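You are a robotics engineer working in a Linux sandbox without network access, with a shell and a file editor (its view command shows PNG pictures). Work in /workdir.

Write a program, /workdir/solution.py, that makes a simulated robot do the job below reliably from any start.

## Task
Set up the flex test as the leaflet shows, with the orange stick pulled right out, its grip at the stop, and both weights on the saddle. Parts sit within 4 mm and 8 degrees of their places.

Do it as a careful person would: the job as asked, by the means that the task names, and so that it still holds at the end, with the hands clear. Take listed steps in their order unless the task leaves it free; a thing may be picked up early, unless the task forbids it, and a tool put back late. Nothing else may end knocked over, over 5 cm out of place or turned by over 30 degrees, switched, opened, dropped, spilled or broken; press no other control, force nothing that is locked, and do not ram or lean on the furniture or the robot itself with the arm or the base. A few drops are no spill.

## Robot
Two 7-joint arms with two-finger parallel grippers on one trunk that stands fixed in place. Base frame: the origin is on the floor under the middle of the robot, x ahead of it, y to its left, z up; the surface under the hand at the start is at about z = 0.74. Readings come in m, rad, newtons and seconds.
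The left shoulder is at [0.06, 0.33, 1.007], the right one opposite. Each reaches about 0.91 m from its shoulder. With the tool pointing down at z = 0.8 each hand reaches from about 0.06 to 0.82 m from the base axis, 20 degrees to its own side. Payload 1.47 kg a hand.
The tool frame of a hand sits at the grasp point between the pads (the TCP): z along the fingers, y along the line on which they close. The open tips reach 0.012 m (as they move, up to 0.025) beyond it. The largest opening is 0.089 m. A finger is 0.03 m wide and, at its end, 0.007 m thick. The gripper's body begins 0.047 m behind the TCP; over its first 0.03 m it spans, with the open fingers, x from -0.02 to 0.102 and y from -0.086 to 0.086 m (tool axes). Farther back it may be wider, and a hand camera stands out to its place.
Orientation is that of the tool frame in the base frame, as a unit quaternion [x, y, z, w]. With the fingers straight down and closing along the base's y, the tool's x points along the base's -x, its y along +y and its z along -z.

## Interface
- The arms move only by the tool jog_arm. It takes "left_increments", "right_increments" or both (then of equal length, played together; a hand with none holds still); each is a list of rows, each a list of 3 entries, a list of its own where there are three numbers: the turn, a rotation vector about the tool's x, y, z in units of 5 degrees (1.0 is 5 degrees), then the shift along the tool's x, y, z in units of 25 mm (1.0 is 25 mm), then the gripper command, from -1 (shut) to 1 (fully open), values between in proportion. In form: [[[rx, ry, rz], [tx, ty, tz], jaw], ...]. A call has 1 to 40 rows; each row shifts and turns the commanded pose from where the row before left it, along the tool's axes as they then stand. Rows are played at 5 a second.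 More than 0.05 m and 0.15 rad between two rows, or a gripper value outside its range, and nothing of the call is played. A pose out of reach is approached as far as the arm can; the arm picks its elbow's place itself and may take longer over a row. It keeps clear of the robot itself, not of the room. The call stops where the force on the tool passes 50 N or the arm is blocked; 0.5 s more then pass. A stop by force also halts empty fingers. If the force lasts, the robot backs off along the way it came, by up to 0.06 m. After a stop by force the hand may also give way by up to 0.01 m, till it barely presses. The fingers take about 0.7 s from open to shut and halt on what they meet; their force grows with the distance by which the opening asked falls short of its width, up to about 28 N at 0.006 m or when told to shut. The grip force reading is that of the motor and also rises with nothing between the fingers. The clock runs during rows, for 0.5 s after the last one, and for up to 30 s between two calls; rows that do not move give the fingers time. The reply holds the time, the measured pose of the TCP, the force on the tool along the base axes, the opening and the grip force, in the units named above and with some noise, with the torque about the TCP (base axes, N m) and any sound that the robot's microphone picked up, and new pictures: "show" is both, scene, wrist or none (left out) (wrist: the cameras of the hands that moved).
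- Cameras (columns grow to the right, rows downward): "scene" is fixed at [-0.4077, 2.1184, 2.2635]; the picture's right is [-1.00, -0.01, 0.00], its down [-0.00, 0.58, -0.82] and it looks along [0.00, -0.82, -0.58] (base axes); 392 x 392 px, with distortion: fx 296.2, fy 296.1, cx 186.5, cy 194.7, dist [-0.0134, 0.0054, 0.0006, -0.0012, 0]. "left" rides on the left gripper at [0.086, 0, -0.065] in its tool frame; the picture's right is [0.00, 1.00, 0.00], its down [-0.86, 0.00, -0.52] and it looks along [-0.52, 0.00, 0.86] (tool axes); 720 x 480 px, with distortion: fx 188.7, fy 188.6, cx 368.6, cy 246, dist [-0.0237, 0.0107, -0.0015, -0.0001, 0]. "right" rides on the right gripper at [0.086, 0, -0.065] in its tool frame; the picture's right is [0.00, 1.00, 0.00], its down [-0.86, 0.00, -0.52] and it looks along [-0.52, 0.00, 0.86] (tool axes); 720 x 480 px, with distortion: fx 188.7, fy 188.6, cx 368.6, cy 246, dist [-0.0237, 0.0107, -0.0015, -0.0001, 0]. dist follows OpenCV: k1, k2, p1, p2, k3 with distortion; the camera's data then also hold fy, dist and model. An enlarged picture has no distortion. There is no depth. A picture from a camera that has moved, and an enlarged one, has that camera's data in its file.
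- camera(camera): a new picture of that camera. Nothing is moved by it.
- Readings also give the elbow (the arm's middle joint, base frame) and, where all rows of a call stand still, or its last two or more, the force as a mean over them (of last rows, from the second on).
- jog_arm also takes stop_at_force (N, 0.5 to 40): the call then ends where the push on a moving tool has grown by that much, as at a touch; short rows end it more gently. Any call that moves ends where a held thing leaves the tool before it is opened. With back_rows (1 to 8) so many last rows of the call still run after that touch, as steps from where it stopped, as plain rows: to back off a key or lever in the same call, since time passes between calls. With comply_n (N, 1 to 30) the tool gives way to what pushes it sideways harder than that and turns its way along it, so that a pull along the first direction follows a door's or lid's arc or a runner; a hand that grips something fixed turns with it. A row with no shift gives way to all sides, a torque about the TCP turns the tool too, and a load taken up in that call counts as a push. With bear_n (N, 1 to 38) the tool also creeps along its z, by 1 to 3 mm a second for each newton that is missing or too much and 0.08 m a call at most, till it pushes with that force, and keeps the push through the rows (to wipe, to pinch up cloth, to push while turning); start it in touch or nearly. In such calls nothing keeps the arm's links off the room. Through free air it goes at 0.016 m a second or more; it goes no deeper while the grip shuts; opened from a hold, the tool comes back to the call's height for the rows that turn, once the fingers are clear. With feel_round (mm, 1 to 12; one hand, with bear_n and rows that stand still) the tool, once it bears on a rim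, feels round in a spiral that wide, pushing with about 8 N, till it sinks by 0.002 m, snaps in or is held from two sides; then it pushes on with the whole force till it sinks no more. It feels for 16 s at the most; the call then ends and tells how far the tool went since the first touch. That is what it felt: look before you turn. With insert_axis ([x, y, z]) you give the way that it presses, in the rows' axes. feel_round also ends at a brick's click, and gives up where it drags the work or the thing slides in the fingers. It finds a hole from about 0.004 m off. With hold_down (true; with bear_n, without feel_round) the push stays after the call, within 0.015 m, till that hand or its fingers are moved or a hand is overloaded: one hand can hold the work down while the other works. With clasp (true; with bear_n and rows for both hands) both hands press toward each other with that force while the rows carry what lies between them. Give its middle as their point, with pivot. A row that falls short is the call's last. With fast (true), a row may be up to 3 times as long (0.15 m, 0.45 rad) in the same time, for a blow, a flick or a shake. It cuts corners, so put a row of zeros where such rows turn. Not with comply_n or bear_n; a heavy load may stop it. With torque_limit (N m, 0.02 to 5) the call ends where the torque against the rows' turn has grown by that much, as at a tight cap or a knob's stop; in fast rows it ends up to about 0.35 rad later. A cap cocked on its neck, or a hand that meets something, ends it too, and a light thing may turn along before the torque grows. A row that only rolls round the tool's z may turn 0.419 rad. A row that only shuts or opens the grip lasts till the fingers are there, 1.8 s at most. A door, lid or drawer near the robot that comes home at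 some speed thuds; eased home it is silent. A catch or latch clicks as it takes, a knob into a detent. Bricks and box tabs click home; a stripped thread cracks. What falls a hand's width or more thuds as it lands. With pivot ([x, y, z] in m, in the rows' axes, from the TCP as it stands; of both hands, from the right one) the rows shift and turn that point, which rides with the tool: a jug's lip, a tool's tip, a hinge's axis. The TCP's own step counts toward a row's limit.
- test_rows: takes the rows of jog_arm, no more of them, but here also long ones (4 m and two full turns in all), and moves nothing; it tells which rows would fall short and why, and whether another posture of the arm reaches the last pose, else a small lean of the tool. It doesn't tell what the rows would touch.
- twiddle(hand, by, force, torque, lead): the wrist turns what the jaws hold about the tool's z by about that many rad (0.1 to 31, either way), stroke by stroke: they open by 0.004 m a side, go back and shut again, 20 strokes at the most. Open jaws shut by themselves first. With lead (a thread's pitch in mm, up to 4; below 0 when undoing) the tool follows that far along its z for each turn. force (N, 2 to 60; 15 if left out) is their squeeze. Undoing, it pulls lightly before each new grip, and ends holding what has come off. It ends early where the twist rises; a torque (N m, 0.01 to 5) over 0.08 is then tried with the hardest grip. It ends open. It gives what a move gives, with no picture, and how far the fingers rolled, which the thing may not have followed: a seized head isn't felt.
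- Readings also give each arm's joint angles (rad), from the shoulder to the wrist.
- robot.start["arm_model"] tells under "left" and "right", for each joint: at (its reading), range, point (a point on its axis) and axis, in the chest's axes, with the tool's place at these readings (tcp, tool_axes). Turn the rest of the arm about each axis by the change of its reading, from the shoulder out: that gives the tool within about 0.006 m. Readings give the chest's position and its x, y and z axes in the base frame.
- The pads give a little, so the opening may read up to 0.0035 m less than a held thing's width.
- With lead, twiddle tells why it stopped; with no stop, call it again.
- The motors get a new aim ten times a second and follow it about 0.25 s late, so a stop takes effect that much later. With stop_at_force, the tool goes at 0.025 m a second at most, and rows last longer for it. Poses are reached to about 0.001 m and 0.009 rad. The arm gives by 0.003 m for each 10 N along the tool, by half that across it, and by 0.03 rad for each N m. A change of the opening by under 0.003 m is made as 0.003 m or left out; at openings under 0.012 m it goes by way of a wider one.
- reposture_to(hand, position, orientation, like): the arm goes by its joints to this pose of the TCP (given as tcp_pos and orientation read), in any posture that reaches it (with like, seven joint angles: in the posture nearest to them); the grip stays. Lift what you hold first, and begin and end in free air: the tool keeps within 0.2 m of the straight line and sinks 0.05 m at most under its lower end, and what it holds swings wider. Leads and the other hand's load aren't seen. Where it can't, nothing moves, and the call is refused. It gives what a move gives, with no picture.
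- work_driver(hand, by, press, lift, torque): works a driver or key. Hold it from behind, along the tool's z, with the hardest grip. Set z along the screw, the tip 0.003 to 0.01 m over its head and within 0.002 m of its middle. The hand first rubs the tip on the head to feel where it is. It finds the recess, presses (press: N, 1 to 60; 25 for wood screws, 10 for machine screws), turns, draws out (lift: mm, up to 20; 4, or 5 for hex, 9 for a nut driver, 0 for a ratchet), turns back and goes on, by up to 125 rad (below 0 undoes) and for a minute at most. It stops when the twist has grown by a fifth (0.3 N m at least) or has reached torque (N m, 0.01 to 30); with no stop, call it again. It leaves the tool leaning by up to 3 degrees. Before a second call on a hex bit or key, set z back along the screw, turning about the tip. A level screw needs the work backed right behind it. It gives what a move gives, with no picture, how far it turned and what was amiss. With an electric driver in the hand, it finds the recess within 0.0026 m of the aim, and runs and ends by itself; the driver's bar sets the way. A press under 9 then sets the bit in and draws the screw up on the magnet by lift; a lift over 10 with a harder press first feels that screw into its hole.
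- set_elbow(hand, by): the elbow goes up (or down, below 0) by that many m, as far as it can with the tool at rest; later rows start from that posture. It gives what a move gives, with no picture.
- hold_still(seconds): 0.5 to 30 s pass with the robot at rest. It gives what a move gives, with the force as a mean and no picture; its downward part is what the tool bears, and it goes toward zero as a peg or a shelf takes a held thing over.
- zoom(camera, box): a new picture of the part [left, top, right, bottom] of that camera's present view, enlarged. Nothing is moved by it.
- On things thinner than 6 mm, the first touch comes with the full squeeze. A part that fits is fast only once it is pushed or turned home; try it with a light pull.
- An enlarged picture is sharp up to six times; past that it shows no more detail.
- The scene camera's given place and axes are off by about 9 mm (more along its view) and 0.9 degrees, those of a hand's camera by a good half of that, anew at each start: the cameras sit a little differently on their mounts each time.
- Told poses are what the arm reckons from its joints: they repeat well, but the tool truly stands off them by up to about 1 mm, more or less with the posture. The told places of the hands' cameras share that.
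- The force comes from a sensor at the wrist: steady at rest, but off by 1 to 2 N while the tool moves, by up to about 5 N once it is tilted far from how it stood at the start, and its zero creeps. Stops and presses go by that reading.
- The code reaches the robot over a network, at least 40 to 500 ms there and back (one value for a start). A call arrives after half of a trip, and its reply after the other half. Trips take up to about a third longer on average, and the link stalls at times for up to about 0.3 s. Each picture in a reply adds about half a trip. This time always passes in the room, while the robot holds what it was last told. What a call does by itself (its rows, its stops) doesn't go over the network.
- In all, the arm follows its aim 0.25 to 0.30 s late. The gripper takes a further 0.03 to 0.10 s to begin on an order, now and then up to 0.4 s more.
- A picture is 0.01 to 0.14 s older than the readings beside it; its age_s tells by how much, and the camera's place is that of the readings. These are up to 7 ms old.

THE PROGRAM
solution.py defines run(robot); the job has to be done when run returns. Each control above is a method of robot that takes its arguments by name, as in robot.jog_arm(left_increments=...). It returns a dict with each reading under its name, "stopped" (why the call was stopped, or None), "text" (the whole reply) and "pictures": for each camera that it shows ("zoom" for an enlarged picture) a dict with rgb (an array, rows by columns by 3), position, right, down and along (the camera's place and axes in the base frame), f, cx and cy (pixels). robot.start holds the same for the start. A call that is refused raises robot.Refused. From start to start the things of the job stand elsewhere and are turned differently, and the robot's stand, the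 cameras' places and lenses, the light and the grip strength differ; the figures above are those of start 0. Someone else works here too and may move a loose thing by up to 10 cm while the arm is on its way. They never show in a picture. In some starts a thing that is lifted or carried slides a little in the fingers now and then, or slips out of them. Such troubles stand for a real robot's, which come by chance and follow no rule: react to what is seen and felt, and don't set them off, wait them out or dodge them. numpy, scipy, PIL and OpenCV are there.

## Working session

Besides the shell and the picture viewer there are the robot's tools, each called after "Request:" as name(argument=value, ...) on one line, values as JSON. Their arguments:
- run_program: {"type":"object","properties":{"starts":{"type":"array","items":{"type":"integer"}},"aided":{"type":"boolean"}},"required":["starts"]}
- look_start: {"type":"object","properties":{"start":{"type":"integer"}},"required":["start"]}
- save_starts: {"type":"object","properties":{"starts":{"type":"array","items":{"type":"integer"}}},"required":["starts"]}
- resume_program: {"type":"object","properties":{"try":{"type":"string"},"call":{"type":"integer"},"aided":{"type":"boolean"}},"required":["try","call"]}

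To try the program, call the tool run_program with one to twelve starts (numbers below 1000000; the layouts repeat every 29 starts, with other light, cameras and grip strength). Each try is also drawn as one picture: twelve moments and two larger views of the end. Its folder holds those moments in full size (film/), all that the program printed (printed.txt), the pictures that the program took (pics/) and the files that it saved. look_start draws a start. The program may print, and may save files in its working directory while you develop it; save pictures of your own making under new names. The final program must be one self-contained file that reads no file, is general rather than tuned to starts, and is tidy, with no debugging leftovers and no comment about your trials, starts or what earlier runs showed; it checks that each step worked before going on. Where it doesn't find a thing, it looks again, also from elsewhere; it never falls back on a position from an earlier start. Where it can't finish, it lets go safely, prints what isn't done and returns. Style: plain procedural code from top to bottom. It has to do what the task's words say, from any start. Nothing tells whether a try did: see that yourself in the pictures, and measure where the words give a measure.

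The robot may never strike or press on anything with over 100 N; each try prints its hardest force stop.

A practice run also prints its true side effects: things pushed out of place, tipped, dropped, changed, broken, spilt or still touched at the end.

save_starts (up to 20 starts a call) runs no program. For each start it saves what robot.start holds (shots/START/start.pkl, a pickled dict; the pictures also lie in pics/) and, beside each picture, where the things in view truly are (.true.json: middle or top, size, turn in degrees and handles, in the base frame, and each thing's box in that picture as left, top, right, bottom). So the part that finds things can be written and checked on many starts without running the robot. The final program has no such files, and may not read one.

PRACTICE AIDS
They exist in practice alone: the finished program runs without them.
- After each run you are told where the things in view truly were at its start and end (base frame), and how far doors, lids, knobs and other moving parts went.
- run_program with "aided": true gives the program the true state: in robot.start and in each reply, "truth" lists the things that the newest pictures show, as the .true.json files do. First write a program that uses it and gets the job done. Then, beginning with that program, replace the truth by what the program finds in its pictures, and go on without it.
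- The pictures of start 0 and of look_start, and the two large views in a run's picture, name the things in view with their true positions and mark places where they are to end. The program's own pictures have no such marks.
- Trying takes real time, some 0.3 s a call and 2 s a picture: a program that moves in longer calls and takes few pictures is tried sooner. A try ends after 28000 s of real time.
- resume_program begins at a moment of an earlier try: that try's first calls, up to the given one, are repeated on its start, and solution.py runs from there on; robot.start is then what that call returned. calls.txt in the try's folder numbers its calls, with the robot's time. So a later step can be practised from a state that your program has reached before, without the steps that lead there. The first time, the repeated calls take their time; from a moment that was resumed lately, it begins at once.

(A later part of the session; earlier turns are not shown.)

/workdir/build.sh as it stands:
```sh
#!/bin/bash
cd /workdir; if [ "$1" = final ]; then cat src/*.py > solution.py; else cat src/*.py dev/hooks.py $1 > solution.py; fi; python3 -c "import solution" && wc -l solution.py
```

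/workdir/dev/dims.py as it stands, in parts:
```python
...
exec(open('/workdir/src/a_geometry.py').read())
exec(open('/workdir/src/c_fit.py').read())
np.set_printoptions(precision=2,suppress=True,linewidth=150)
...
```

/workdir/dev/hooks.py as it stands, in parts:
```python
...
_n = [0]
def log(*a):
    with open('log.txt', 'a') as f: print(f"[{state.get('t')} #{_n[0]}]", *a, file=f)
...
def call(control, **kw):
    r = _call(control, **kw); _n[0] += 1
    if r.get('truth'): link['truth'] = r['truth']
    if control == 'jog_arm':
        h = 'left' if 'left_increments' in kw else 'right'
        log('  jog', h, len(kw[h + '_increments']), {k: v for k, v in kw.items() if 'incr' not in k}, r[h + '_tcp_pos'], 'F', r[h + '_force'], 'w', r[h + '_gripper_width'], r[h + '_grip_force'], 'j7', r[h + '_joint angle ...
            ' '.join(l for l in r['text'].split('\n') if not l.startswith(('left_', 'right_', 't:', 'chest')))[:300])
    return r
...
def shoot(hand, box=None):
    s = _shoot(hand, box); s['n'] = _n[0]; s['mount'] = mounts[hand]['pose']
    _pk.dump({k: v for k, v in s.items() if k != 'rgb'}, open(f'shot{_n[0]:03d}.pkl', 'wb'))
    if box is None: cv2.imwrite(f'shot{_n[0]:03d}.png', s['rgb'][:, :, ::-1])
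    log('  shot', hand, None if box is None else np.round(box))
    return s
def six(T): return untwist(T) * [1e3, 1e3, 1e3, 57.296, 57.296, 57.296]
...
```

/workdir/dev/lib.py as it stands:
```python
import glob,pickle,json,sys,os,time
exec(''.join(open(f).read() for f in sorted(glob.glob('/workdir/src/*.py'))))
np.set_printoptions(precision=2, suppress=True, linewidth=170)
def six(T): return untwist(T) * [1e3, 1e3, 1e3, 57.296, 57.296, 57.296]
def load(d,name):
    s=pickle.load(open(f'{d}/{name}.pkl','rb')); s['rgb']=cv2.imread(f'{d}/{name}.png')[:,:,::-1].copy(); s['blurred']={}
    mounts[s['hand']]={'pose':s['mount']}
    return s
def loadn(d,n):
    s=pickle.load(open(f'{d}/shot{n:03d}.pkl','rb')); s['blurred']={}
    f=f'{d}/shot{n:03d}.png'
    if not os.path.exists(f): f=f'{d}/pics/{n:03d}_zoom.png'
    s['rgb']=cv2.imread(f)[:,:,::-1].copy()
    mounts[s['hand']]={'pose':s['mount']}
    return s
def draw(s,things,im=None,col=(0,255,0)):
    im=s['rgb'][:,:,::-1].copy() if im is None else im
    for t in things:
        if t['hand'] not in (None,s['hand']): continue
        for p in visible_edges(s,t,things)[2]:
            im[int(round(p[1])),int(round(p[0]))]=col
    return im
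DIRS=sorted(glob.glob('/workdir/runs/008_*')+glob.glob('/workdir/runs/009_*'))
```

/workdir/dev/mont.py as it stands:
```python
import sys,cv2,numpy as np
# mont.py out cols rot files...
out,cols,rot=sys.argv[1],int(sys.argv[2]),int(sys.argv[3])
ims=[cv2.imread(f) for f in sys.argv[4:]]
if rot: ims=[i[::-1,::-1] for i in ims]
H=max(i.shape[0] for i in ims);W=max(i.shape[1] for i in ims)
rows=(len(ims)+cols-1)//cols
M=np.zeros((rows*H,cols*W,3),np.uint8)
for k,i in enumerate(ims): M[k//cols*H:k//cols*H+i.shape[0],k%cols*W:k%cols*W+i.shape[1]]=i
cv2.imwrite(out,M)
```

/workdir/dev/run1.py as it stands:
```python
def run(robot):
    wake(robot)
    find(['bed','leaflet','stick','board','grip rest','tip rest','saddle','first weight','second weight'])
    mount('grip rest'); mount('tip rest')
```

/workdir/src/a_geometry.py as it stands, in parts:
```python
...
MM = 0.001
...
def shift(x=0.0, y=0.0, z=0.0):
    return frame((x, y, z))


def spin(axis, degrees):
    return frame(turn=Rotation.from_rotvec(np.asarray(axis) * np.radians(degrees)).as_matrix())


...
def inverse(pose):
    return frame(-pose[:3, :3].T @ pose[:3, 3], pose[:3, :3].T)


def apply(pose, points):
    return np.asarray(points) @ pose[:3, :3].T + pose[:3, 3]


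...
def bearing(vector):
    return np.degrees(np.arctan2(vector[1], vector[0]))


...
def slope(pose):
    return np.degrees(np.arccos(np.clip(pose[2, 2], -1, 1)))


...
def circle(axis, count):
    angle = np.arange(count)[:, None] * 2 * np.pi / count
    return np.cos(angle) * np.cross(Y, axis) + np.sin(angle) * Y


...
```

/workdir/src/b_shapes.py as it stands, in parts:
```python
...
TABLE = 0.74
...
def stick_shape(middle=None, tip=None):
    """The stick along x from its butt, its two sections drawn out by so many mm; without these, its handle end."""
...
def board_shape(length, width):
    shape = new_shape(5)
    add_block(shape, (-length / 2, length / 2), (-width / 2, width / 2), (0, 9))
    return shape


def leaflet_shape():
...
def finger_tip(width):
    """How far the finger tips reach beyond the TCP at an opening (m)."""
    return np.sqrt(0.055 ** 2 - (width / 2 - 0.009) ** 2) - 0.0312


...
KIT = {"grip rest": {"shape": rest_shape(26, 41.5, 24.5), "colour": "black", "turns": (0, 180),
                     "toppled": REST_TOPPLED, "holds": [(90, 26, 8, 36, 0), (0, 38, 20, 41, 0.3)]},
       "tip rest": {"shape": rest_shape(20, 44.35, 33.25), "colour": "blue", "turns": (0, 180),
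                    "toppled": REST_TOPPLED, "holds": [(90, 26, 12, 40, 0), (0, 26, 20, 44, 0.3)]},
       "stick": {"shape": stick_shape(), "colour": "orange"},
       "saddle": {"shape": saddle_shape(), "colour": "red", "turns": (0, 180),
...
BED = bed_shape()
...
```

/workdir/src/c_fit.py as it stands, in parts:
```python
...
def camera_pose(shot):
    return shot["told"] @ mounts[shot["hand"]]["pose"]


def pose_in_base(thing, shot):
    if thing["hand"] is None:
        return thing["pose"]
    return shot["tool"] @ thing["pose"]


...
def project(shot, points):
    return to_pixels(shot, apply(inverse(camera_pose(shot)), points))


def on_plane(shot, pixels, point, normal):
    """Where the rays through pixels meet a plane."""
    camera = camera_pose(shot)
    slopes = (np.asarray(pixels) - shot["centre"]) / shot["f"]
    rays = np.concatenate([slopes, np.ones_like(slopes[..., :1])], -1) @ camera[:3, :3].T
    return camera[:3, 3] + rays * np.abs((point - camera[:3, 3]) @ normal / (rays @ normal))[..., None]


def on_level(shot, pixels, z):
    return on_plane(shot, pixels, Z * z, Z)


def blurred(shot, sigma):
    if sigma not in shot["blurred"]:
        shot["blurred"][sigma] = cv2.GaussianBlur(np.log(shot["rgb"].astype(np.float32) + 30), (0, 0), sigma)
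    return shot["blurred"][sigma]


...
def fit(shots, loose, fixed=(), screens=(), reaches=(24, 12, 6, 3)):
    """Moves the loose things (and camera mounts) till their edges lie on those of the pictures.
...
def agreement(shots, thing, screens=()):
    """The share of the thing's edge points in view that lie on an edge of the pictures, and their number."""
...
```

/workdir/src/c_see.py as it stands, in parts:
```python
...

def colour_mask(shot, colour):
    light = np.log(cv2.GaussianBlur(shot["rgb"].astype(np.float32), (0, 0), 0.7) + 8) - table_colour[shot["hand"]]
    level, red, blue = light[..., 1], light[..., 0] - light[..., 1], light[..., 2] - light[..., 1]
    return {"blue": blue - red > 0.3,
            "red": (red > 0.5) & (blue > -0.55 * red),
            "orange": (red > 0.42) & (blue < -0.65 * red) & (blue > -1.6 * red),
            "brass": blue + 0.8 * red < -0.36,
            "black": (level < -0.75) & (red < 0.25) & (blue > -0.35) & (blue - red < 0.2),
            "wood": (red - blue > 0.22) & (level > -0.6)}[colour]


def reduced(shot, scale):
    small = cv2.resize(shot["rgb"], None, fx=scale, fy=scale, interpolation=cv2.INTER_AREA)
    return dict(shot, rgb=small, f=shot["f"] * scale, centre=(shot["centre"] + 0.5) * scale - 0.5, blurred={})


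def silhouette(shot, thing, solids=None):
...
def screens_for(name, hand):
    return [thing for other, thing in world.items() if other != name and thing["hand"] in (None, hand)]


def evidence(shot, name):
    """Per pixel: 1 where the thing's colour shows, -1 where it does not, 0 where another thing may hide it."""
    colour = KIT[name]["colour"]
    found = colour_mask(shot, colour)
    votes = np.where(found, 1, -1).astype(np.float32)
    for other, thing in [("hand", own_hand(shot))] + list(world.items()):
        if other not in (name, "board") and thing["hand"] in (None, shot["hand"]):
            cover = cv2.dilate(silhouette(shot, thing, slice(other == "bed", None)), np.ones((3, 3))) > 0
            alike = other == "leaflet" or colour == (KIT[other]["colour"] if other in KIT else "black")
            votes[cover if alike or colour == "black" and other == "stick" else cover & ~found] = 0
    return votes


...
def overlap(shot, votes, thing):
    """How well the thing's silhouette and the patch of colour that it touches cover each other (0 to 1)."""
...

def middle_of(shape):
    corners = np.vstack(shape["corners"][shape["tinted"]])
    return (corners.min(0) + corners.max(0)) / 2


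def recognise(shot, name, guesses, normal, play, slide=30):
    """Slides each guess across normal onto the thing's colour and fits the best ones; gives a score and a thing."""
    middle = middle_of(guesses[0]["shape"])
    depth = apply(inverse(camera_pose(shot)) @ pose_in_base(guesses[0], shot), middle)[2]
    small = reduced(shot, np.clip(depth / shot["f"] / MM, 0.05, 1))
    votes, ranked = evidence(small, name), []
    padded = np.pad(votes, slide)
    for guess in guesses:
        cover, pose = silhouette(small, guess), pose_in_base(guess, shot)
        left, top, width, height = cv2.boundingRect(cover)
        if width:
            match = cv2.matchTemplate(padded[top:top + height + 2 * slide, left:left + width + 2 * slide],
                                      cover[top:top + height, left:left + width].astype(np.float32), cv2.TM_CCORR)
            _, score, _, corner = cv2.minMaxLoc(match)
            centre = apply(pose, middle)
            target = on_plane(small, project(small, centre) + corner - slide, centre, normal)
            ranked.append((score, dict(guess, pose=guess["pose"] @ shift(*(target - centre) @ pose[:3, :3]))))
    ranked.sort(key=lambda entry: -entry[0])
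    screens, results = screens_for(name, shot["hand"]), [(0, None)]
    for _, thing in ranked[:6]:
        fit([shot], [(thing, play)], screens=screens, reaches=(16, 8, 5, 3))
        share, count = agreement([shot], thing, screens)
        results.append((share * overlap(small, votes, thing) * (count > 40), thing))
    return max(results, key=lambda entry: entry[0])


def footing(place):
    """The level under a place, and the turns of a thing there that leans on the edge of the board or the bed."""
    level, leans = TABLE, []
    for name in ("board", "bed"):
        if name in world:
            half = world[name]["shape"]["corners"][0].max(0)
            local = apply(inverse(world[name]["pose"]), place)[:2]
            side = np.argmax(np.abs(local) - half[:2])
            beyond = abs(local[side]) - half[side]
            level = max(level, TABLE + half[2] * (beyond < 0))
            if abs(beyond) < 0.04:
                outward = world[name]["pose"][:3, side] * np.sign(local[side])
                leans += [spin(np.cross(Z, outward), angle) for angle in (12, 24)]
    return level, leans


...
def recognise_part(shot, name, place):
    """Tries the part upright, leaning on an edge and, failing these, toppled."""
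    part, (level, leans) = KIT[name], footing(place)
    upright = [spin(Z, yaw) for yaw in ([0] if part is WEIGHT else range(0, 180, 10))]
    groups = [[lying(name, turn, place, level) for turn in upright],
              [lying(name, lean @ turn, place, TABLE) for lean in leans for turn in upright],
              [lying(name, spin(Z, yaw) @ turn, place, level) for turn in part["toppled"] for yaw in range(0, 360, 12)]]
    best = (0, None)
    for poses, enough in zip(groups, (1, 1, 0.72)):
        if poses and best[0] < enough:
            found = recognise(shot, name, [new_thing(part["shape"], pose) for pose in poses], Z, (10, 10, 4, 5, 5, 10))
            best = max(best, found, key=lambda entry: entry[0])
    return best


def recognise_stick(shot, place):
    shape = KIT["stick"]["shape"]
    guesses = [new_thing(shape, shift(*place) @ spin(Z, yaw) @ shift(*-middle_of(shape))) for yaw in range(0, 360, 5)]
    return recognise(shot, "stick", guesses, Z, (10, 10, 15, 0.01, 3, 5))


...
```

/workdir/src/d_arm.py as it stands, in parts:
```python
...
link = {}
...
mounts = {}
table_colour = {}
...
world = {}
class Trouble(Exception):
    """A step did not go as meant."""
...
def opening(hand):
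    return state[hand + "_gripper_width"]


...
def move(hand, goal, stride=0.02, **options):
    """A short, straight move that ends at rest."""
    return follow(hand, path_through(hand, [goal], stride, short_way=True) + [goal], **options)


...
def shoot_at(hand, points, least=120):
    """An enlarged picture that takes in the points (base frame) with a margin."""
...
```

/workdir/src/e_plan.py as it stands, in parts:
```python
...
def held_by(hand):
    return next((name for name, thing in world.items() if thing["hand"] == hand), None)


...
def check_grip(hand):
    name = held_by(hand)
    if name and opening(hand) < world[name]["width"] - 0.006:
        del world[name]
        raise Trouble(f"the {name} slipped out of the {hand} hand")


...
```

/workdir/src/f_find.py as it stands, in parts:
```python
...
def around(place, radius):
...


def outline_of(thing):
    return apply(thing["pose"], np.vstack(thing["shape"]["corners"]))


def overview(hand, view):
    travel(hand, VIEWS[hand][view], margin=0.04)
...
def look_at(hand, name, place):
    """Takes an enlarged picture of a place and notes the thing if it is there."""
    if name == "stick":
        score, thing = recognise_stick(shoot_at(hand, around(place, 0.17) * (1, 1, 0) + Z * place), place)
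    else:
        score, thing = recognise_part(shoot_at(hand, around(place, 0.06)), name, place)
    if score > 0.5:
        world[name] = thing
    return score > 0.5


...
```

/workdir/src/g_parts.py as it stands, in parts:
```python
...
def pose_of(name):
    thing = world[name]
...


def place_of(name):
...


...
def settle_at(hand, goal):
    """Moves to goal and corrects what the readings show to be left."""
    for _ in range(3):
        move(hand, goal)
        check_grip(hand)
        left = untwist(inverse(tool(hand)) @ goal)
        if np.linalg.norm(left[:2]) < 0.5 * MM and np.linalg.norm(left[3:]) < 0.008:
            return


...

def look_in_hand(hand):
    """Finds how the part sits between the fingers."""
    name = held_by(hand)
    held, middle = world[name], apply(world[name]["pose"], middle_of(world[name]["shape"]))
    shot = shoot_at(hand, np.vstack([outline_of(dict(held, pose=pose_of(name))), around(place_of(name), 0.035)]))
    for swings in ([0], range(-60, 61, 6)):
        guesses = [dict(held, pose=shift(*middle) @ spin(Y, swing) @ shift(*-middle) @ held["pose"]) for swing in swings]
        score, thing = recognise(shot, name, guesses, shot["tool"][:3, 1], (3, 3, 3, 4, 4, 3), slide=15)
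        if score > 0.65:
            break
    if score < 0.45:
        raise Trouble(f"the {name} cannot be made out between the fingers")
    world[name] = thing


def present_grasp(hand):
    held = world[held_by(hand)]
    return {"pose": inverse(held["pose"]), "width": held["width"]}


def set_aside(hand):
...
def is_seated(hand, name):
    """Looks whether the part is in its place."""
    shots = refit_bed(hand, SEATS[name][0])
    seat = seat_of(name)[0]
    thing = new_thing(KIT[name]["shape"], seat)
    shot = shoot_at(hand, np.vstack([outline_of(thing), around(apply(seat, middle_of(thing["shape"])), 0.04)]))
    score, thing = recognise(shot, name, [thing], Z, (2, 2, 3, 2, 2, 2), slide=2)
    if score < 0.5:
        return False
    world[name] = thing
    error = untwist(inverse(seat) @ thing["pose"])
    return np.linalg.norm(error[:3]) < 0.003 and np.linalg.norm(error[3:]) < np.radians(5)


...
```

```bash
cd /workdir && cut -c1-230 runs/010_start0/log.txt | grep -v "  shot" | tail -48
```

```text
[15.2 #12]   jog right 5 {} [0.3276, -0.2145, 1.1383] F [0.2, -0.1, 0.0] w 0.0889 0.0 j7 -2.403 el 1.265  right joints allow a turn about the tool's z of: [6.283, -1.92]
[15.2 #12] calibrate right True [ 0.26 -3.25 -4.95 -0.3  -0.55 -0.3 ] (8.1s)
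[17.8 #13]   jog left 9 {} [0.5205, 0.2401, 1.0811] F [-0.4, -0.1, 0.4] w 0.0889 0.1 j7 -2.894 el 1.3009  left joints allow a turn about the tool's z of: [0.175, -5.934]
[17.8 #15] fit_bed    score 0.89 (0.3s)
[17.8 #16] recognise    stick n=72 score 0.94 (0.3s)
[17.8 #16] look_at left stick True at [628.5 493.1 771.6] yaw 5.5 tilt 1.5 | err [ 0.5  2.1 -3.4] tyaw 6.0 ttilt 0 (1.8s)
[23.8 #17]   jog right 9 {} [0.5202, -0.1693, 1.0805] F [-0.4, 0.5, 0.1] w 0.0889 0.1 j7 -2.88 el 1.2981  right joints allow a turn about the tool's z of: [5.934, -0.175]
[23.8 #20] recognise    grip rest n=18 score 0.91 (0.2s)
[23.8 #20] look_at right grip rest True at [ 579.  -206.9  770.2] yaw 23.4 tilt 0.2 | err [ 1.  -0.9  0.2] tyaw 23.0 ttilt 0 (1.0s)
[23.8 #21] recognise    tip rest n=18 score 0.46 (0.1s)
[23.8 #21] recognise    tip rest n=90 score 0.36 (0.2s)
[23.8 #21] look_at right tip rest False  (1.3s)
[23.8 #22] recognise    tip rest n=18 score 0.76 (0.1s)
[23.8 #22] recognise    tip rest n=36 score 0.76 (0.1s)
[23.8 #22] look_at right tip rest True at [ 572.  -275.5  771.7] yaw 88.4 tilt 0.2 | err [ 1.  -0.5  0.7] tyaw -92.0 ttilt 0 (1.4s)
[23.8 #23] recognise    saddle n=18 score 0.87 (0.2s)
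[23.8 #23] look_at right saddle True at [ 680.8 -213.8  776.9] yaw 20.1 tilt 0.1 | err [ 0.8 -0.8 -0.1] tyaw 20.0 ttilt 0 (1.2s)
[23.8 #24] recognise    first weight n=1 score 0.94 (0.0s)
[23.8 #24] recognise    first weight n=2 score 0.92 (0.0s)
[23.8 #24] look_at right first weight True at [ 497.6 -182.3  753.4] yaw -0.0 tilt 2.4 | err [ 1.6 -1.3 -3.6] tyaw 180.0 ttilt 0 (1.0s)
[23.8 #25] recognise    second weight n=1 score 0.83 (0.0s)
[23.8 #25] look_at right second weight True at [ 377.3 -329.6  745.5] yaw -0.0 tilt 0.8 | err [ 1.3 -1.6 -2.5] tyaw 118.0 ttilt 0 (0.9s)
[23.8 #25] find ['bed', 'leaflet', 'stick', 'board', 'grip rest', 'tip rest', 'saddle', 'first weight', 'second weight'] bed at [566.6 122.3 794.8] yaw -98.0 tilt 0.1 | err [ 0.6  1.3 -2.2] tyaw -98.0 ttilt 0 known ['bed', 'leafle
[23.8 #25] plan_pick grip rest left direct True cost 1.2 w 0.026 lean 12 yaw 113 (0.1s)
[34.1 #26]   jog right 23 {} [0.3608, -0.5197, 1.0391] F [0.3, 0.3, 0.3] w 0.0889 0.1 j7 -0.747 el 1.274  right joints allow a turn about the tool's z of: [4.189, -3.142]
[39.2 #27]   jog left 19 {} [0.5797, -0.2037, 0.852] F [-0.2, -0.4, 0.5] w 0.0403 0.1 j7 -0.476 el 1.12  left joints allow a turn about the tool's z of: [2.793, -3.665]
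[39.2 #28] recognise    grip rest n=18 score 0.91 (0.3s)
[39.2 #28] look_at left grip rest True at [ 578.9 -205.5  768.1] yaw 23.4 tilt 0.1 | err [ 0.9  0.5 -1.9] tyaw 23.0 ttilt 0 (1.2s)
[39.2 #28] plan_pick grip rest left direct True cost 1.1 w 0.026 lean 12 yaw 113 (0.1s)
[41.4 #29]   jog left 4 {} [0.5779, -0.2032, 0.8522] F [0.3, -0.3, 0.5] w 0.0403 0.0 j7 -0.482 el 1.123  left joints allow a turn about the tool's z of: [2.793, -3.665]
[46.8 #30]   jog left 23 {'stop_at_force': 5} [0.5776, -0.2037, 0.7842] F [0.3, -0.3, 0.7] w 0.0403 0.1 j7 -0.497 el 1.0999  left joints allow a turn about the tool's z of: [2.793, -3.84]
[48.2 #31]   jog left 3 {'stop_at_force': 4} [0.5779, -0.2032, 0.782] F [0.2, -0.6, 0.6] w 0.0403 0.0 j7 -0.487 el 1.1022  left joints allow a turn about the tool's z of: [2.793, -3.84]
[50.4 #32]   jog left 5 {} [0.5778, -0.2033, 0.7818] F [0.1, -0.6, 0.7] w 0.026 28.2 j7 -0.487 el 1.1022  left joints allow a turn about the tool's z of: [2.793, -3.84]
[52.6 #33]   jog left 7 {} [0.5779, -0.2027, 0.812] F [0.0, -0.3, -0.2] w 0.026 27.8 j7 -0.48 el 1.1149  left joints allow a turn about the tool's z of: [2.793, -3.665]
[52.6 #34] recognise    grip rest n=1 score 0.89 (0.0s)
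[52.6 #34] look_in_hand grip rest grasp [-0.09  2.08 32.81 -9.65  9.1  89.66] at [ 578.8 -205.1  798.5] yaw 23.8 tilt 0.2 | err [ 0.8  0.9 -1.5] tyaw 24.0 ttilt 0 (1.0s)
[59.0 #35]   jog left 25 {} [0.5915, 0.3059, 0.8344] F [0.3, -0.6, 0.4] w 0.026 28.2 j7 -0.382 el 1.27  left joints allow a turn about the tool's z of: [2.967, -3.84]
[59.0 #37] fit_bed    score 0.89 (0.3s)
[59.0 #37] refit_bed at [566.1 122.1 795.1] yaw -98.0 tilt 0.1 | err [ 0.1  1.1 -1.9] tyaw -98.0 ttilt 0 (2.4s)
[59.0 #38] recognise    grip rest n=1 score 0.19 (0.0s)
[59.0 #38] recognise    grip rest n=21 score 0.54 (0.1s)
[59.0 #38] look_in_hand grip rest grasp [  0.09 -12.88  23.76  23.12 -23.36  88.49] at [584.5 307.2 822.3] yaw 81.3 tilt 41.3 | err [-9.5  2.2  0.3] tyaw 82.0 ttilt 0 (1.5s)
[62.7 #39]   jog left 7 {} [0.609, 0.3031, 0.8103] F [8.5, -1.1, 1.2] w 0.026 27.8 j7 -0.258 el 1.14  left joints allow a turn about the tool's z of: [3.142, -3.491]
[63.9 #40]   jog left 2 {} [0.6063, 0.3034, 0.8091] F [12.2, -1.3, 3.3] w 0.026 28.2 j7 -0.253 el 1.1391  left joints allow a turn about the tool's z of: [3.142, -3.491]
[65.1 #41]   jog left 2 {} [0.6044, 0.3034, 0.8068] F [12.3, -0.9, 4.7] w 0.026 28.2 j7 -0.257 el 1.1391  left joints allow a turn about the tool's z of: [3.142, -3.491]
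[65.1 #42] recognise    grip rest n=1 score 0.00 (0.0s)
[65.1 #42] recognise    grip rest n=21 score 0.00 (0.0s)
[65.1 #42] TROUBLE in look_in_hand the grip rest cannot be made out between the fingers
```

```bash
cd /workdir && python3 dev/mont.py /tmp/m.png 2 0 runs/010_start0/pics/034_zoom.png runs/010_start0/pics/038_zoom.png runs/010_start0/pics/036_zoom.png runs/010_start0/shot037.png && echo ok
```

```text
[ WARN:0@0.021] global loadsave.cpp:275 findDecoder imread_('runs/010_start0/pics/038_zoom.png'): can't open/read file: check file path/integrity
[ WARN:0@0.021] global loadsave.cpp:275 findDecoder imread_('runs/010_start0/pics/036_zoom.png'): can't open/read file: check file path/integrity
Traceback (most recent call last):
  File "/workdir/dev/mont.py", line 6, in <module>
    H=max(i.shape[0] for i in ims);W=max(i.shape[1] for i in ims)
  File "/workdir/dev/mont.py", line 6, in <genexpr>
    H=max(i.shape[0] for i in ims);W=max(i.shape[1] for i in ims)
          ^^^^^^^
AttributeError: 'NoneType' object has no attribute 'shape'
```

View /tmp/m.png

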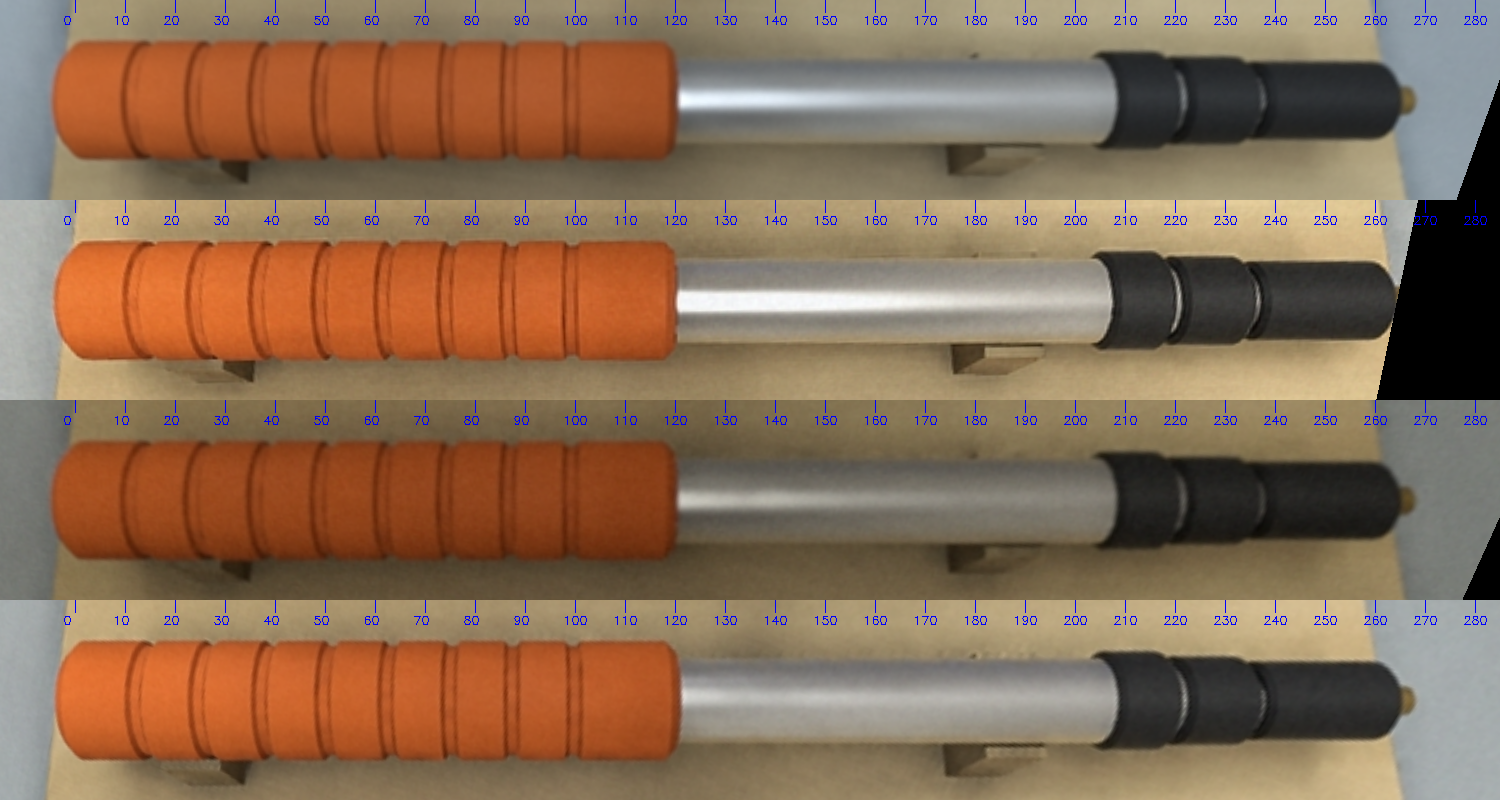

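```bash
cd /workdir && df -h . | tail -1; ls runs/010_start0/pics | wc -l; python3 - <<'EOF'
p='dev/hooks.py'; s=open(p).read()
s=s.replace("""    _pk.dump({k: v for k, v in s.items() if k != 'rgb'}, open(f'shot{_n[0]:03d}.pkl', 'wb'))
    if box is None: cv2.imwrite(f'shot{_n[0]:03d}.png', s['rgb'][:, :, ::-1])
    log('  shot', hand, None if box is None else np.round(box))
""","""    d = {k: v for k, v in s.items() if k != 'rgb'}
    d['world'] = {n: {k: v for k, v in t.items() if k != 'shape'} for n, t in world.items()}; d['table_colour'] = dict(table_colour); d['truth'] = link.get('truth')
    _pk.dump(d, open(f'shot{_n[0]:03d}.pkl', 'wb'))
    cv2.imwrite(f'shot{_n[0]:03d}.jpg', s['rgb'][:, :, ::-1], [cv2.IMWRITE_JPEG_QUALITY, 96, cv2.IMWRITE_JPEG_SAMPLING_FACTOR, cv2.IMWRITE_JPEG_SAMPLING_FACTOR_444])
""")
s=s.replace("if not l.startswith(('left_', 'right_', 't:', 'chest'))","if not l.startswith(('left_', 'right_', 't:', 'chest')) and 'joints allow' not in l")
s=s.replace("'j7', r[h + '_joint angles'][6], 'el', r[h + '_elbow'][2], ","")
open(p,'w').write(s)
p='dev/lib.py'; s=open(p).read()
old=s[s.index('def loadn'):s.index('def draw')]
new='''def loadn(d,n):
    s=pickle.load(open(f'{d}/shot{n:03d}.pkl','rb')); s['blurred']={}
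    s['rgb']=cv2.imread(f'{d}/shot{n:03d}.jpg')[:,:,::-1].copy()
    mounts[s['hand']]={'pose':s['mount']}; table_colour.update(s['table_colour']); world.clear()
    for k,t in s['world'].items():
        sh={'bed':BED,'leaflet':leaflet_shape(),'board':board_shape(300,160)}.get(k) or KIT[k]['shape']
        if k=='stick' and 'drawn' in t: sh=stick_shape(*t['drawn'])
        world[k]=dict(t,shape=sh)
    return s
'''
s=s.replace(old,new).replace("im[int(round(p[1])),int(round(p[0]))]=col","cv2.circle(im,(int(round(p[0])),int(round(p[1]))),1,col,-1)")
open(p,'w').write(s)
EOF
cat > dev/show.py <<'EOF'
# show.py run n[:colourname] ... -> /tmp/m.png with believed edges (state at the NEXT shot if n+)
exec(open('/workdir/dev/lib.py').read())
d=glob.glob('/workdir/runs/'+sys.argv[1]+'*')[0]; ims=[]
for a in sys.argv[2:]:
    n,_,name=a.partition(':'); plain=n.endswith('-'); nxt=n.endswith('+'); n=int(n.strip('+-'))
    s=loadn(d,n)
    if nxt:
        m=min(k for k in [int(os.path.basename(f)[4:7]) for f in glob.glob(d+'/shot*.pkl')] if k>n); keep=dict(mounts); loadn(d,m); mounts.update(keep)
    im=s['rgb'][:,:,::-1].copy()
    if name:
        v=evidence(s,name); im=np.dstack([np.where(v==0,128,0),np.where(v>0,255,im[...,1]//2),im[...,2]//2]).astype(np.uint8)
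    if not plain: draw(s,list(world.values()),im,(0,0,255) if name else (0,255,0))
    cv2.putText(im,a,(5,20),0,.7,(255,0,255),2); ims.append(im)
c=2 if len(ims)>1 else 1
while len(ims)%c: ims.append(ims[0]*0)
M=np.vstack([np.hstack(ims[i:i+c]) for i in range(0,len(ims),c)])
if len(ims)>2: M=cv2.resize(M,None,fx=.8,fy=.8,interpolation=cv2.INTER_AREA)
cv2.imwrite('/tmp/m.png',M)
EOF
rm /tmp/m.png; ./build.sh dev/run1.py
```

```text
/dev/vda        252G  2.2G   79G   3% /
52
1313 solution.py
```

Request:
run_program(starts=[0], aided=true)

```text
start 0: the program crashed; ended at 59 s after 38 calls; force stops 0; side effects: flex grip rest is still touched; picture: runs/011_start0/film.png
truly, at the start (base frame, m): flex test bed middle [0.566, 0.121, 0.797], turned -98.0 degrees; orange test stick middle [0.628, 0.491, 0.775], turned 6.0 degrees; grip rest middle [0.578, -0.206, 0.77], turned 23.0 degrees; tip rest middle [0.571, -0.275, 0.771], turned -92.0 degrees; load saddle middle [0.68, -0.213, 0.777], turned 20.0 degrees; disc weight middle [0.496, -0.181, 0.757], turned 180.0 degrees; disc weight middle [0.376, -0.328, 0.748], turned 118.0 degrees
truly, at the end (base frame, m): flex test bed middle [0.566, 0.121, 0.797], turned -98.0 degrees; orange test stick middle [0.628, 0.491, 0.775], turned 6.0 degrees; grip rest middle [0.593, 0.306, 0.814], turned 82.0 degrees; disc weight middle [0.376, -0.328, 0.748], turned 118.0 degrees; orange test stick middle section middle [0.659, 0.495, 0.775], slid to 0.0 (shut 0.0, open 0.12); stick board middle [0.653, 0.494, 0.756], turned -84.0 degrees; orange test stick tip section middle [0.686, 0.497, 0.775], slid to 0.0 (shut 0.0, open 0.12); flex test leaflet middle [0.82, 0.082, 0.873], turned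 -91.0 degrees
truly, parts that move: orange test stick middle section slides from 0 (shut) to 120 (open) mm: 0 at the start, 0 to 0 on the way, 0 at the end; orange test stick tip section slides from 0 (shut) to 120 (open) mm: 0 at the start, 0 to 0 on the way, 0 at the end
Traceback (most recent call last):
  File "solution.py", line 1313, in run
    mount('grip rest'); mount('tip rest')
    ~~~~~^^^^^^^^^^^^^
  File "solution.py", line 1292, in g
    try: r=f(*a,**k)
           ~^^^^^^^^
  File "solution.py", line 1230, in mount
    if plan["direct"] and seat_part(hand):
                          ~~~~~~~~~^^^^^^
  File "solution.py", line 1292, in g
    try: r=f(*a,**k)
           ~^^^^^^^^
  File "solution.py", line 1194, in seat_part
    look_in_hand(hand)
    ~~~~~~~~~~~~^^^^^^
  File "solution.py", line 1292, in g
    try: r=f(*a,**k)
           ~^^^^^^^^
  File "solution.py", line 1157, in look_in_hand
    raise Trouble(f"the {name} cannot be made out between the fingers")
<run_path>.Trouble: the grip rest cannot be made out between the fingers
```

```bash
cd /workdir && cut -c1-200 runs/011_start0/log.txt | tail -14; python3 dev/show.py 011 34+ 38 "38:grip rest" 37+
```

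```text
[40.0 #29]   jog left 4 {} [0.5773, -0.2027, 0.8526] F [0.1, -0.4, 0.5] w 0.0403 0.0  
[45.4 #30]   jog left 23 {'stop_at_force': 5} [0.5773, -0.2034, 0.7841] F [0.2, -0.1, 1.0] w 0.0403 0.1  
[46.6 #31]   jog left 2 {'stop_at_force': 4} [0.5782, -0.2032, 0.7822] F [0.5, -0.4, 0.4] w 0.0403 0.0  
[48.8 #32]   jog left 5 {} [0.5782, -0.2033, 0.7822] F [0.4, -0.3, 0.4] w 0.026 28.2  
[51.0 #33]   jog left 7 {} [0.5778, -0.203, 0.8125] F [0.0, -0.6, -0.2] w 0.026 27.8  
[51.0 #34] recognise    grip rest n=1 score 0.27 (0.0s)
[51.0 #34] recognise    grip rest n=21 score 0.90 (0.1s)
[51.0 #34] look_in_hand grip rest grasp [-0.05  1.77 33.25 -9.49  9.28 89.69] at [ 578.6 -205.2  798.7] yaw 23.5 tilt 0.1 | err [ 0.6  0.8 -1.3] tyaw 23.0 ttilt 0 (1.3s)
[57.4 #35]   jog left 25 {} [0.591, 0.3065, 0.8332] F [0.2, -0.5, 0.4] w 0.026 28.2  
[57.4 #37] fit_bed    score 0.86 (0.2s)
[57.4 #37] refit_bed at [566.1 122.2 795.1] yaw -98.0 tilt 0.1 | err [ 0.1  1.2 -1.9] tyaw -98.0 ttilt 0 (2.4s)
[57.4 #38] recognise    grip rest n=1 score 0.12 (0.0s)
[57.4 #38] recognise    grip rest n=21 score 0.17 (0.1s)
[57.4 #38] TROUBLE in look_in_hand the grip rest cannot be made out between the fingersTraceback (most recent call last):
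  File "/workdir/dev/show.py", line 16, in <module>
    M=np.vstack([np.hstack(ims[i:i+c]) for i in range(0,len(ims),c)])
                 ~~~~~~~~~^^^^^^^^^^^^
    return _nx.concatenate(arrs, 1, dtype=dtype, casting=casting)
           ~~~~~~~~~~~~~~~^^^^^^^^^^^^^^^^^^^^^^^^^^^^^^^^^^^^^^^
ValueError: all the input array dimensions except for the concatenation axis must match exactly, but along dimension 0, the array at index 0 has size 482 and the array at index 1 has size 480
```

View /tmp/m.png

```text
The path /tmp/m.png does not exist. Please provide a valid path.
```

```bash
cd /workdir && sed -i 's/ims.append(im)$/ims.append(cv2.resize(im,(720,480)))/' dev/show.py; python3 dev/show.py 011 34+ 38 "38:grip rest" 37+
```

```text
(no output)
```

View /tmp/m.png

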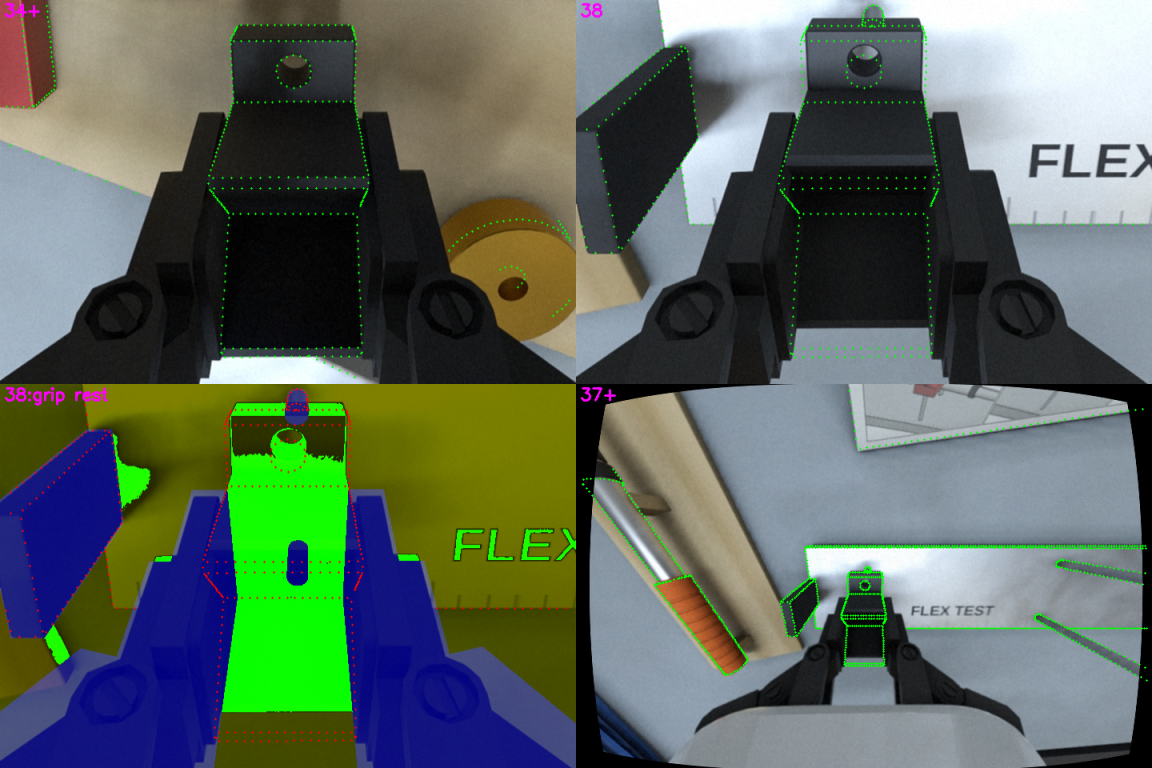

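```bash
cd /workdir && python3 - <<'EOF'
p='/workdir/src/c_see.py'; s=open(p).read()
old=s[s.index('def colour_mask'):s.index('def reduced')]
new='''def colour_mask(shot, colour):
    light = np.log(cv2.GaussianBlur(shot["rgb"].astype(np.float32), (0, 0), 0.7) + 8) - table_colour[shot["hand"]]
    level, red, blue = light[..., 1], light[..., 0] - light[..., 1], light[..., 2] - light[..., 1]
    grey = (red < 0.25) & (blue > -0.35) & (blue - red < 0.2)
    return {"blue": blue - red > 0.3,
            "red": (red > 0.5) & (blue > -0.55 * red),
            "orange": (red > 0.42) & (blue < -0.65 * red) & (blue > -1.6 * red),
            "brass": blue + 0.8 * red < -0.36,
            "black": grey & (level < -0.75),
            "dim": grey & (level < -0.4),
            "wood": (red - blue > 0.22) & (level > -0.6)}[colour]


'''
s=s.replace(old,new)
s=s.replace('''    votes = np.where(found, 1, -1).astype(np.float32)
''','''    votes = np.where(found, 1, np.where(colour_mask(shot, "dim"), 0, -1) if colour == "black" else -1).astype(np.float32)
''').replace('-1 where it does not, 0 where another thing may hide it.','-1 where it does not, 0 where that cannot be told.')
old=s[s.index('def recognise(shot'):s.index('def footing')]
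new='''def recognise(shot, name, guesses, play, slide=0, tries=6):
    """Ranks guesses by the thing's colour, each slid by up to slide mm, and fits the best; gives a score and a thing."""
    middle = middle_of(guesses[0]["shape"])
    depth = apply(inverse(camera_pose(shot)) @ pose_in_base(guesses[0], shot), middle)[2]
    small = reduced(shot, np.clip(depth / shot["f"] / MM, 0.05, 1))
    votes, ranked = evidence(small, name), []
    padded = np.pad(votes, slide)
    for guess in guesses:
        cover = silhouette(small, guess)
        left, top, width, height = cv2.boundingRect(cover)
        if width and slide:
            match = cv2.matchTemplate(padded[top:top + height + 2 * slide, left:left + width + 2 * slide],
                                      cover[top:top + height, left:left + width].astype(np.float32), cv2.TM_CCORR)
            _, score, _, corner = cv2.minMaxLoc(match)
            centre = apply(guess["pose"], middle)
            target = on_level(small, project(small, centre) + corner - slide, centre[2])
            ranked.append((score, dict(guess, pose=shift(*target - centre) @ guess["pose"])))
        elif width:
            ranked.append(((votes * cover).sum(), dict(guess)))
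    ranked.sort(key=lambda entry: -entry[0])
    screens, results = screens_for(name, shot["hand"]), [(0, None)]
    for _, thing in ranked[:tries]:
        fit([shot], [(thing, play)], screens=screens, reaches=(20, 12, 6, 3))
        share, count = agreement([shot], thing, screens)
        results.append((share * overlap(small, votes, thing) * (count > 40), thing))
    return max(results, key=lambda entry: entry[0])


'''
s=s.replace(old,new)
s=s.replace('''for pose in poses], Z, (10, 10, 4, 5, 5, 10))
            best = max(best, found, key=lambda entry: entry[0])
    return best
''','''for pose in poses], (10, 10, 4, 5, 5, 10), 30)
            best = max(best, found, key=lambda entry: entry[0])
    if best[1]:
        ground(shot, best[1])
    return best


def ground(shot, thing):
    """Evens out a fitted pose with the knowledge that the thing rests on something."""
    pose = thing["pose"]
    lowest = outline_of(thing)[:, 2].min()
    level = max(lowest, TABLE)
    if slope(pose) < 6 and abs(pose[2, 3] - footing(pose[:3, 3])[0]) < 0.005:
        pose = shift(*pose[:3, 3]) @ spin(Z, bearing(pose[:3, 0]))
        lowest, level = pose[2, 3], footing(pose[:3, 3])[0]
    ray = pose[:3, 3] - camera_pose(shot)[:3, 3]
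    thing["pose"] = shift(*ray / ray[2] * (level - lowest)) @ pose
''')
s=s.replace('guesses, Z, (10, 10, 15, 0.01, 3, 5))','guesses, (10, 10, 15, 0.01, 3, 5), 30)')
s=s.replace('''def middle_of(shape):''','''def outline_of(thing):
    return apply(thing["pose"], np.vstack(thing["shape"]["corners"]))


def middle_of(shape):''')
open(p,'w').write(s)
p='/workdir/src/c_fit.py'; s=open(p).read()
old=s[s.index('def on_plane'):s.index('def blurred')]
new='''def on_level(shot, pixels, z):
    """Where the rays through pixels meet the level z."""
    camera = camera_pose(shot)
    slopes = (np.asarray(pixels) - shot["centre"]) / shot["f"]
    rays = np.concatenate([slopes, np.ones_like(slopes[..., :1])], -1) @ camera[:3, :3].T
    return camera[:3, 3] + rays * (z - camera[2, 3]) / np.minimum(rays[..., 2:], -1e-3)


'''
open(p,'w').write(s.replace(old,new))
p='/workdir/src/f_find.py'; s=open(p).read()
s=s.replace('''def outline_of(thing):
    return apply(thing["pose"], np.vstack(thing["shape"]["corners"]))


''','').replace('score > 0.5:\n        world[name] = thing\n    return score > 0.5','score > 0.6:\n        world[name] = thing\n    return score > 0.6')
open(p,'w').write(s)
p='/workdir/src/g_parts.py'; s=open(p).read()
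old=s[s.index('def look_in_hand'):s.index('def present_grasp')]
new='''def look_in_hand(hand):
    """Finds how the part sits between the fingers, where it may have slid or swung."""
    name = held_by(hand)
    held, pads = world[name], shift(z=finger_tip(opening(hand)) - 0.01)
    shot = shoot_at(hand, np.vstack([outline_of(dict(held, pose=pose_of(name))), around(place_of(name), 0.035)]))
    best = (0, None)
    for across, along, swings, tries in (([0], (0, 3, 6), [0], 3),
                                         (range(-12, 13, 3), range(-3, 19, 3), range(-12, 13, 6), 30),
                                         (range(-12, 13, 4), range(-4, 21, 4), range(-72, 73, 8), 60)):
        guesses = [dict(held, pose=shift(x * MM, 0, z * MM) @ pads @ spin(Y, swing) @ inverse(pads) @ held["pose"])
                   for x, z, swing in itertools.product(across, along, swings)]
        best = max(best, recognise(shot, name, guesses, (3, 3, 3, 4, 4, 3), tries=tries), key=lambda entry: entry[0])
        if best[0] > 0.8:
            break
    if best[0] < 0.6:
        raise Trouble(f"the {name} cannot be made out between the fingers")
    world[name] = best[1]


'''
s=s.replace(old,new).replace('[thing], Z, (2, 2, 3, 2, 2, 2), slide=2)','[thing], (2, 2, 3, 2, 2, 2))')
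s=s.replace('''        move(hand, goal)
        check_grip(hand)
        left =''','''        stopped = move(hand, goal, stride=0.005, stop_at_force=5)
        check_grip(hand)
        if stopped:
            raise Trouble(f"the {hand} hand met something")
        left =''')
open(p,'w').write(s)
EOF
./build.sh dev/run1.py
```

```text
1333 solution.py
```

Request:
run_program(starts=[0], aided=true)

```text
start 0: the program ran to its end; ended at 119 s after 73 calls; force stops 0; side effects: none; picture: runs/012_start0/film.png
truly, at the start (base frame, m): flex test bed middle [0.566, 0.121, 0.797], turned -98.0 degrees; orange test stick middle [0.628, 0.491, 0.775], turned 6.0 degrees; grip rest middle [0.578, -0.206, 0.77], turned 23.0 degrees; tip rest middle [0.571, -0.275, 0.771], turned -92.0 degrees; load saddle middle [0.68, -0.213, 0.777], turned 20.0 degrees; disc weight middle [0.496, -0.181, 0.757], turned 180.0 degrees; disc weight middle [0.376, -0.328, 0.748], turned 118.0 degrees
truly, at the end (base frame, m): flex test bed middle [0.566, 0.121, 0.797], turned -98.0 degrees; orange test stick middle [0.628, 0.491, 0.775], turned 6.0 degrees; grip rest middle [0.592, 0.305, 0.781], turned 82.0 degrees; tip rest middle [0.538, -0.082, 0.782], turned -98.0 degrees; load saddle middle [0.68, -0.213, 0.777], turned 20.0 degrees; disc weight middle [0.496, -0.181, 0.757], turned 180.0 degrees; disc weight middle [0.376, -0.328, 0.748], turned 118.0 degrees; weight board middle [0.587, -0.236, 0.744], turned -92.0 degrees; flex test leaflet middle [0.82, 0.082, 0.873], turned -91.0 degrees; orange test stick middle section middle [0.659, 0.495, 0.775], slid to 0.0 (shut 0.0, open 0.12); stick board middle [0.653, 0.494, 0.756], turned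 -84.0 degrees; folded blue t-shirt middle [0.403, 0.906, 0.769], turned -89.0 degrees; orange test stick tip section middle [0.686, 0.497, 0.775], slid to 0.0 (shut 0.0, open 0.12); folded blue t-shirt middle [0.42, 0.911, 0.749], turned -91.0 degrees
truly, parts that move: orange test stick middle section slides from 0 (shut) to 120 (open) mm: 0 at the start, 0 to 0 on the way, 0 at the end; orange test stick tip section slides from 0 (shut) to 120 (open) mm: 0 at the start, 0 to 0 on the way, 0 at the end
```

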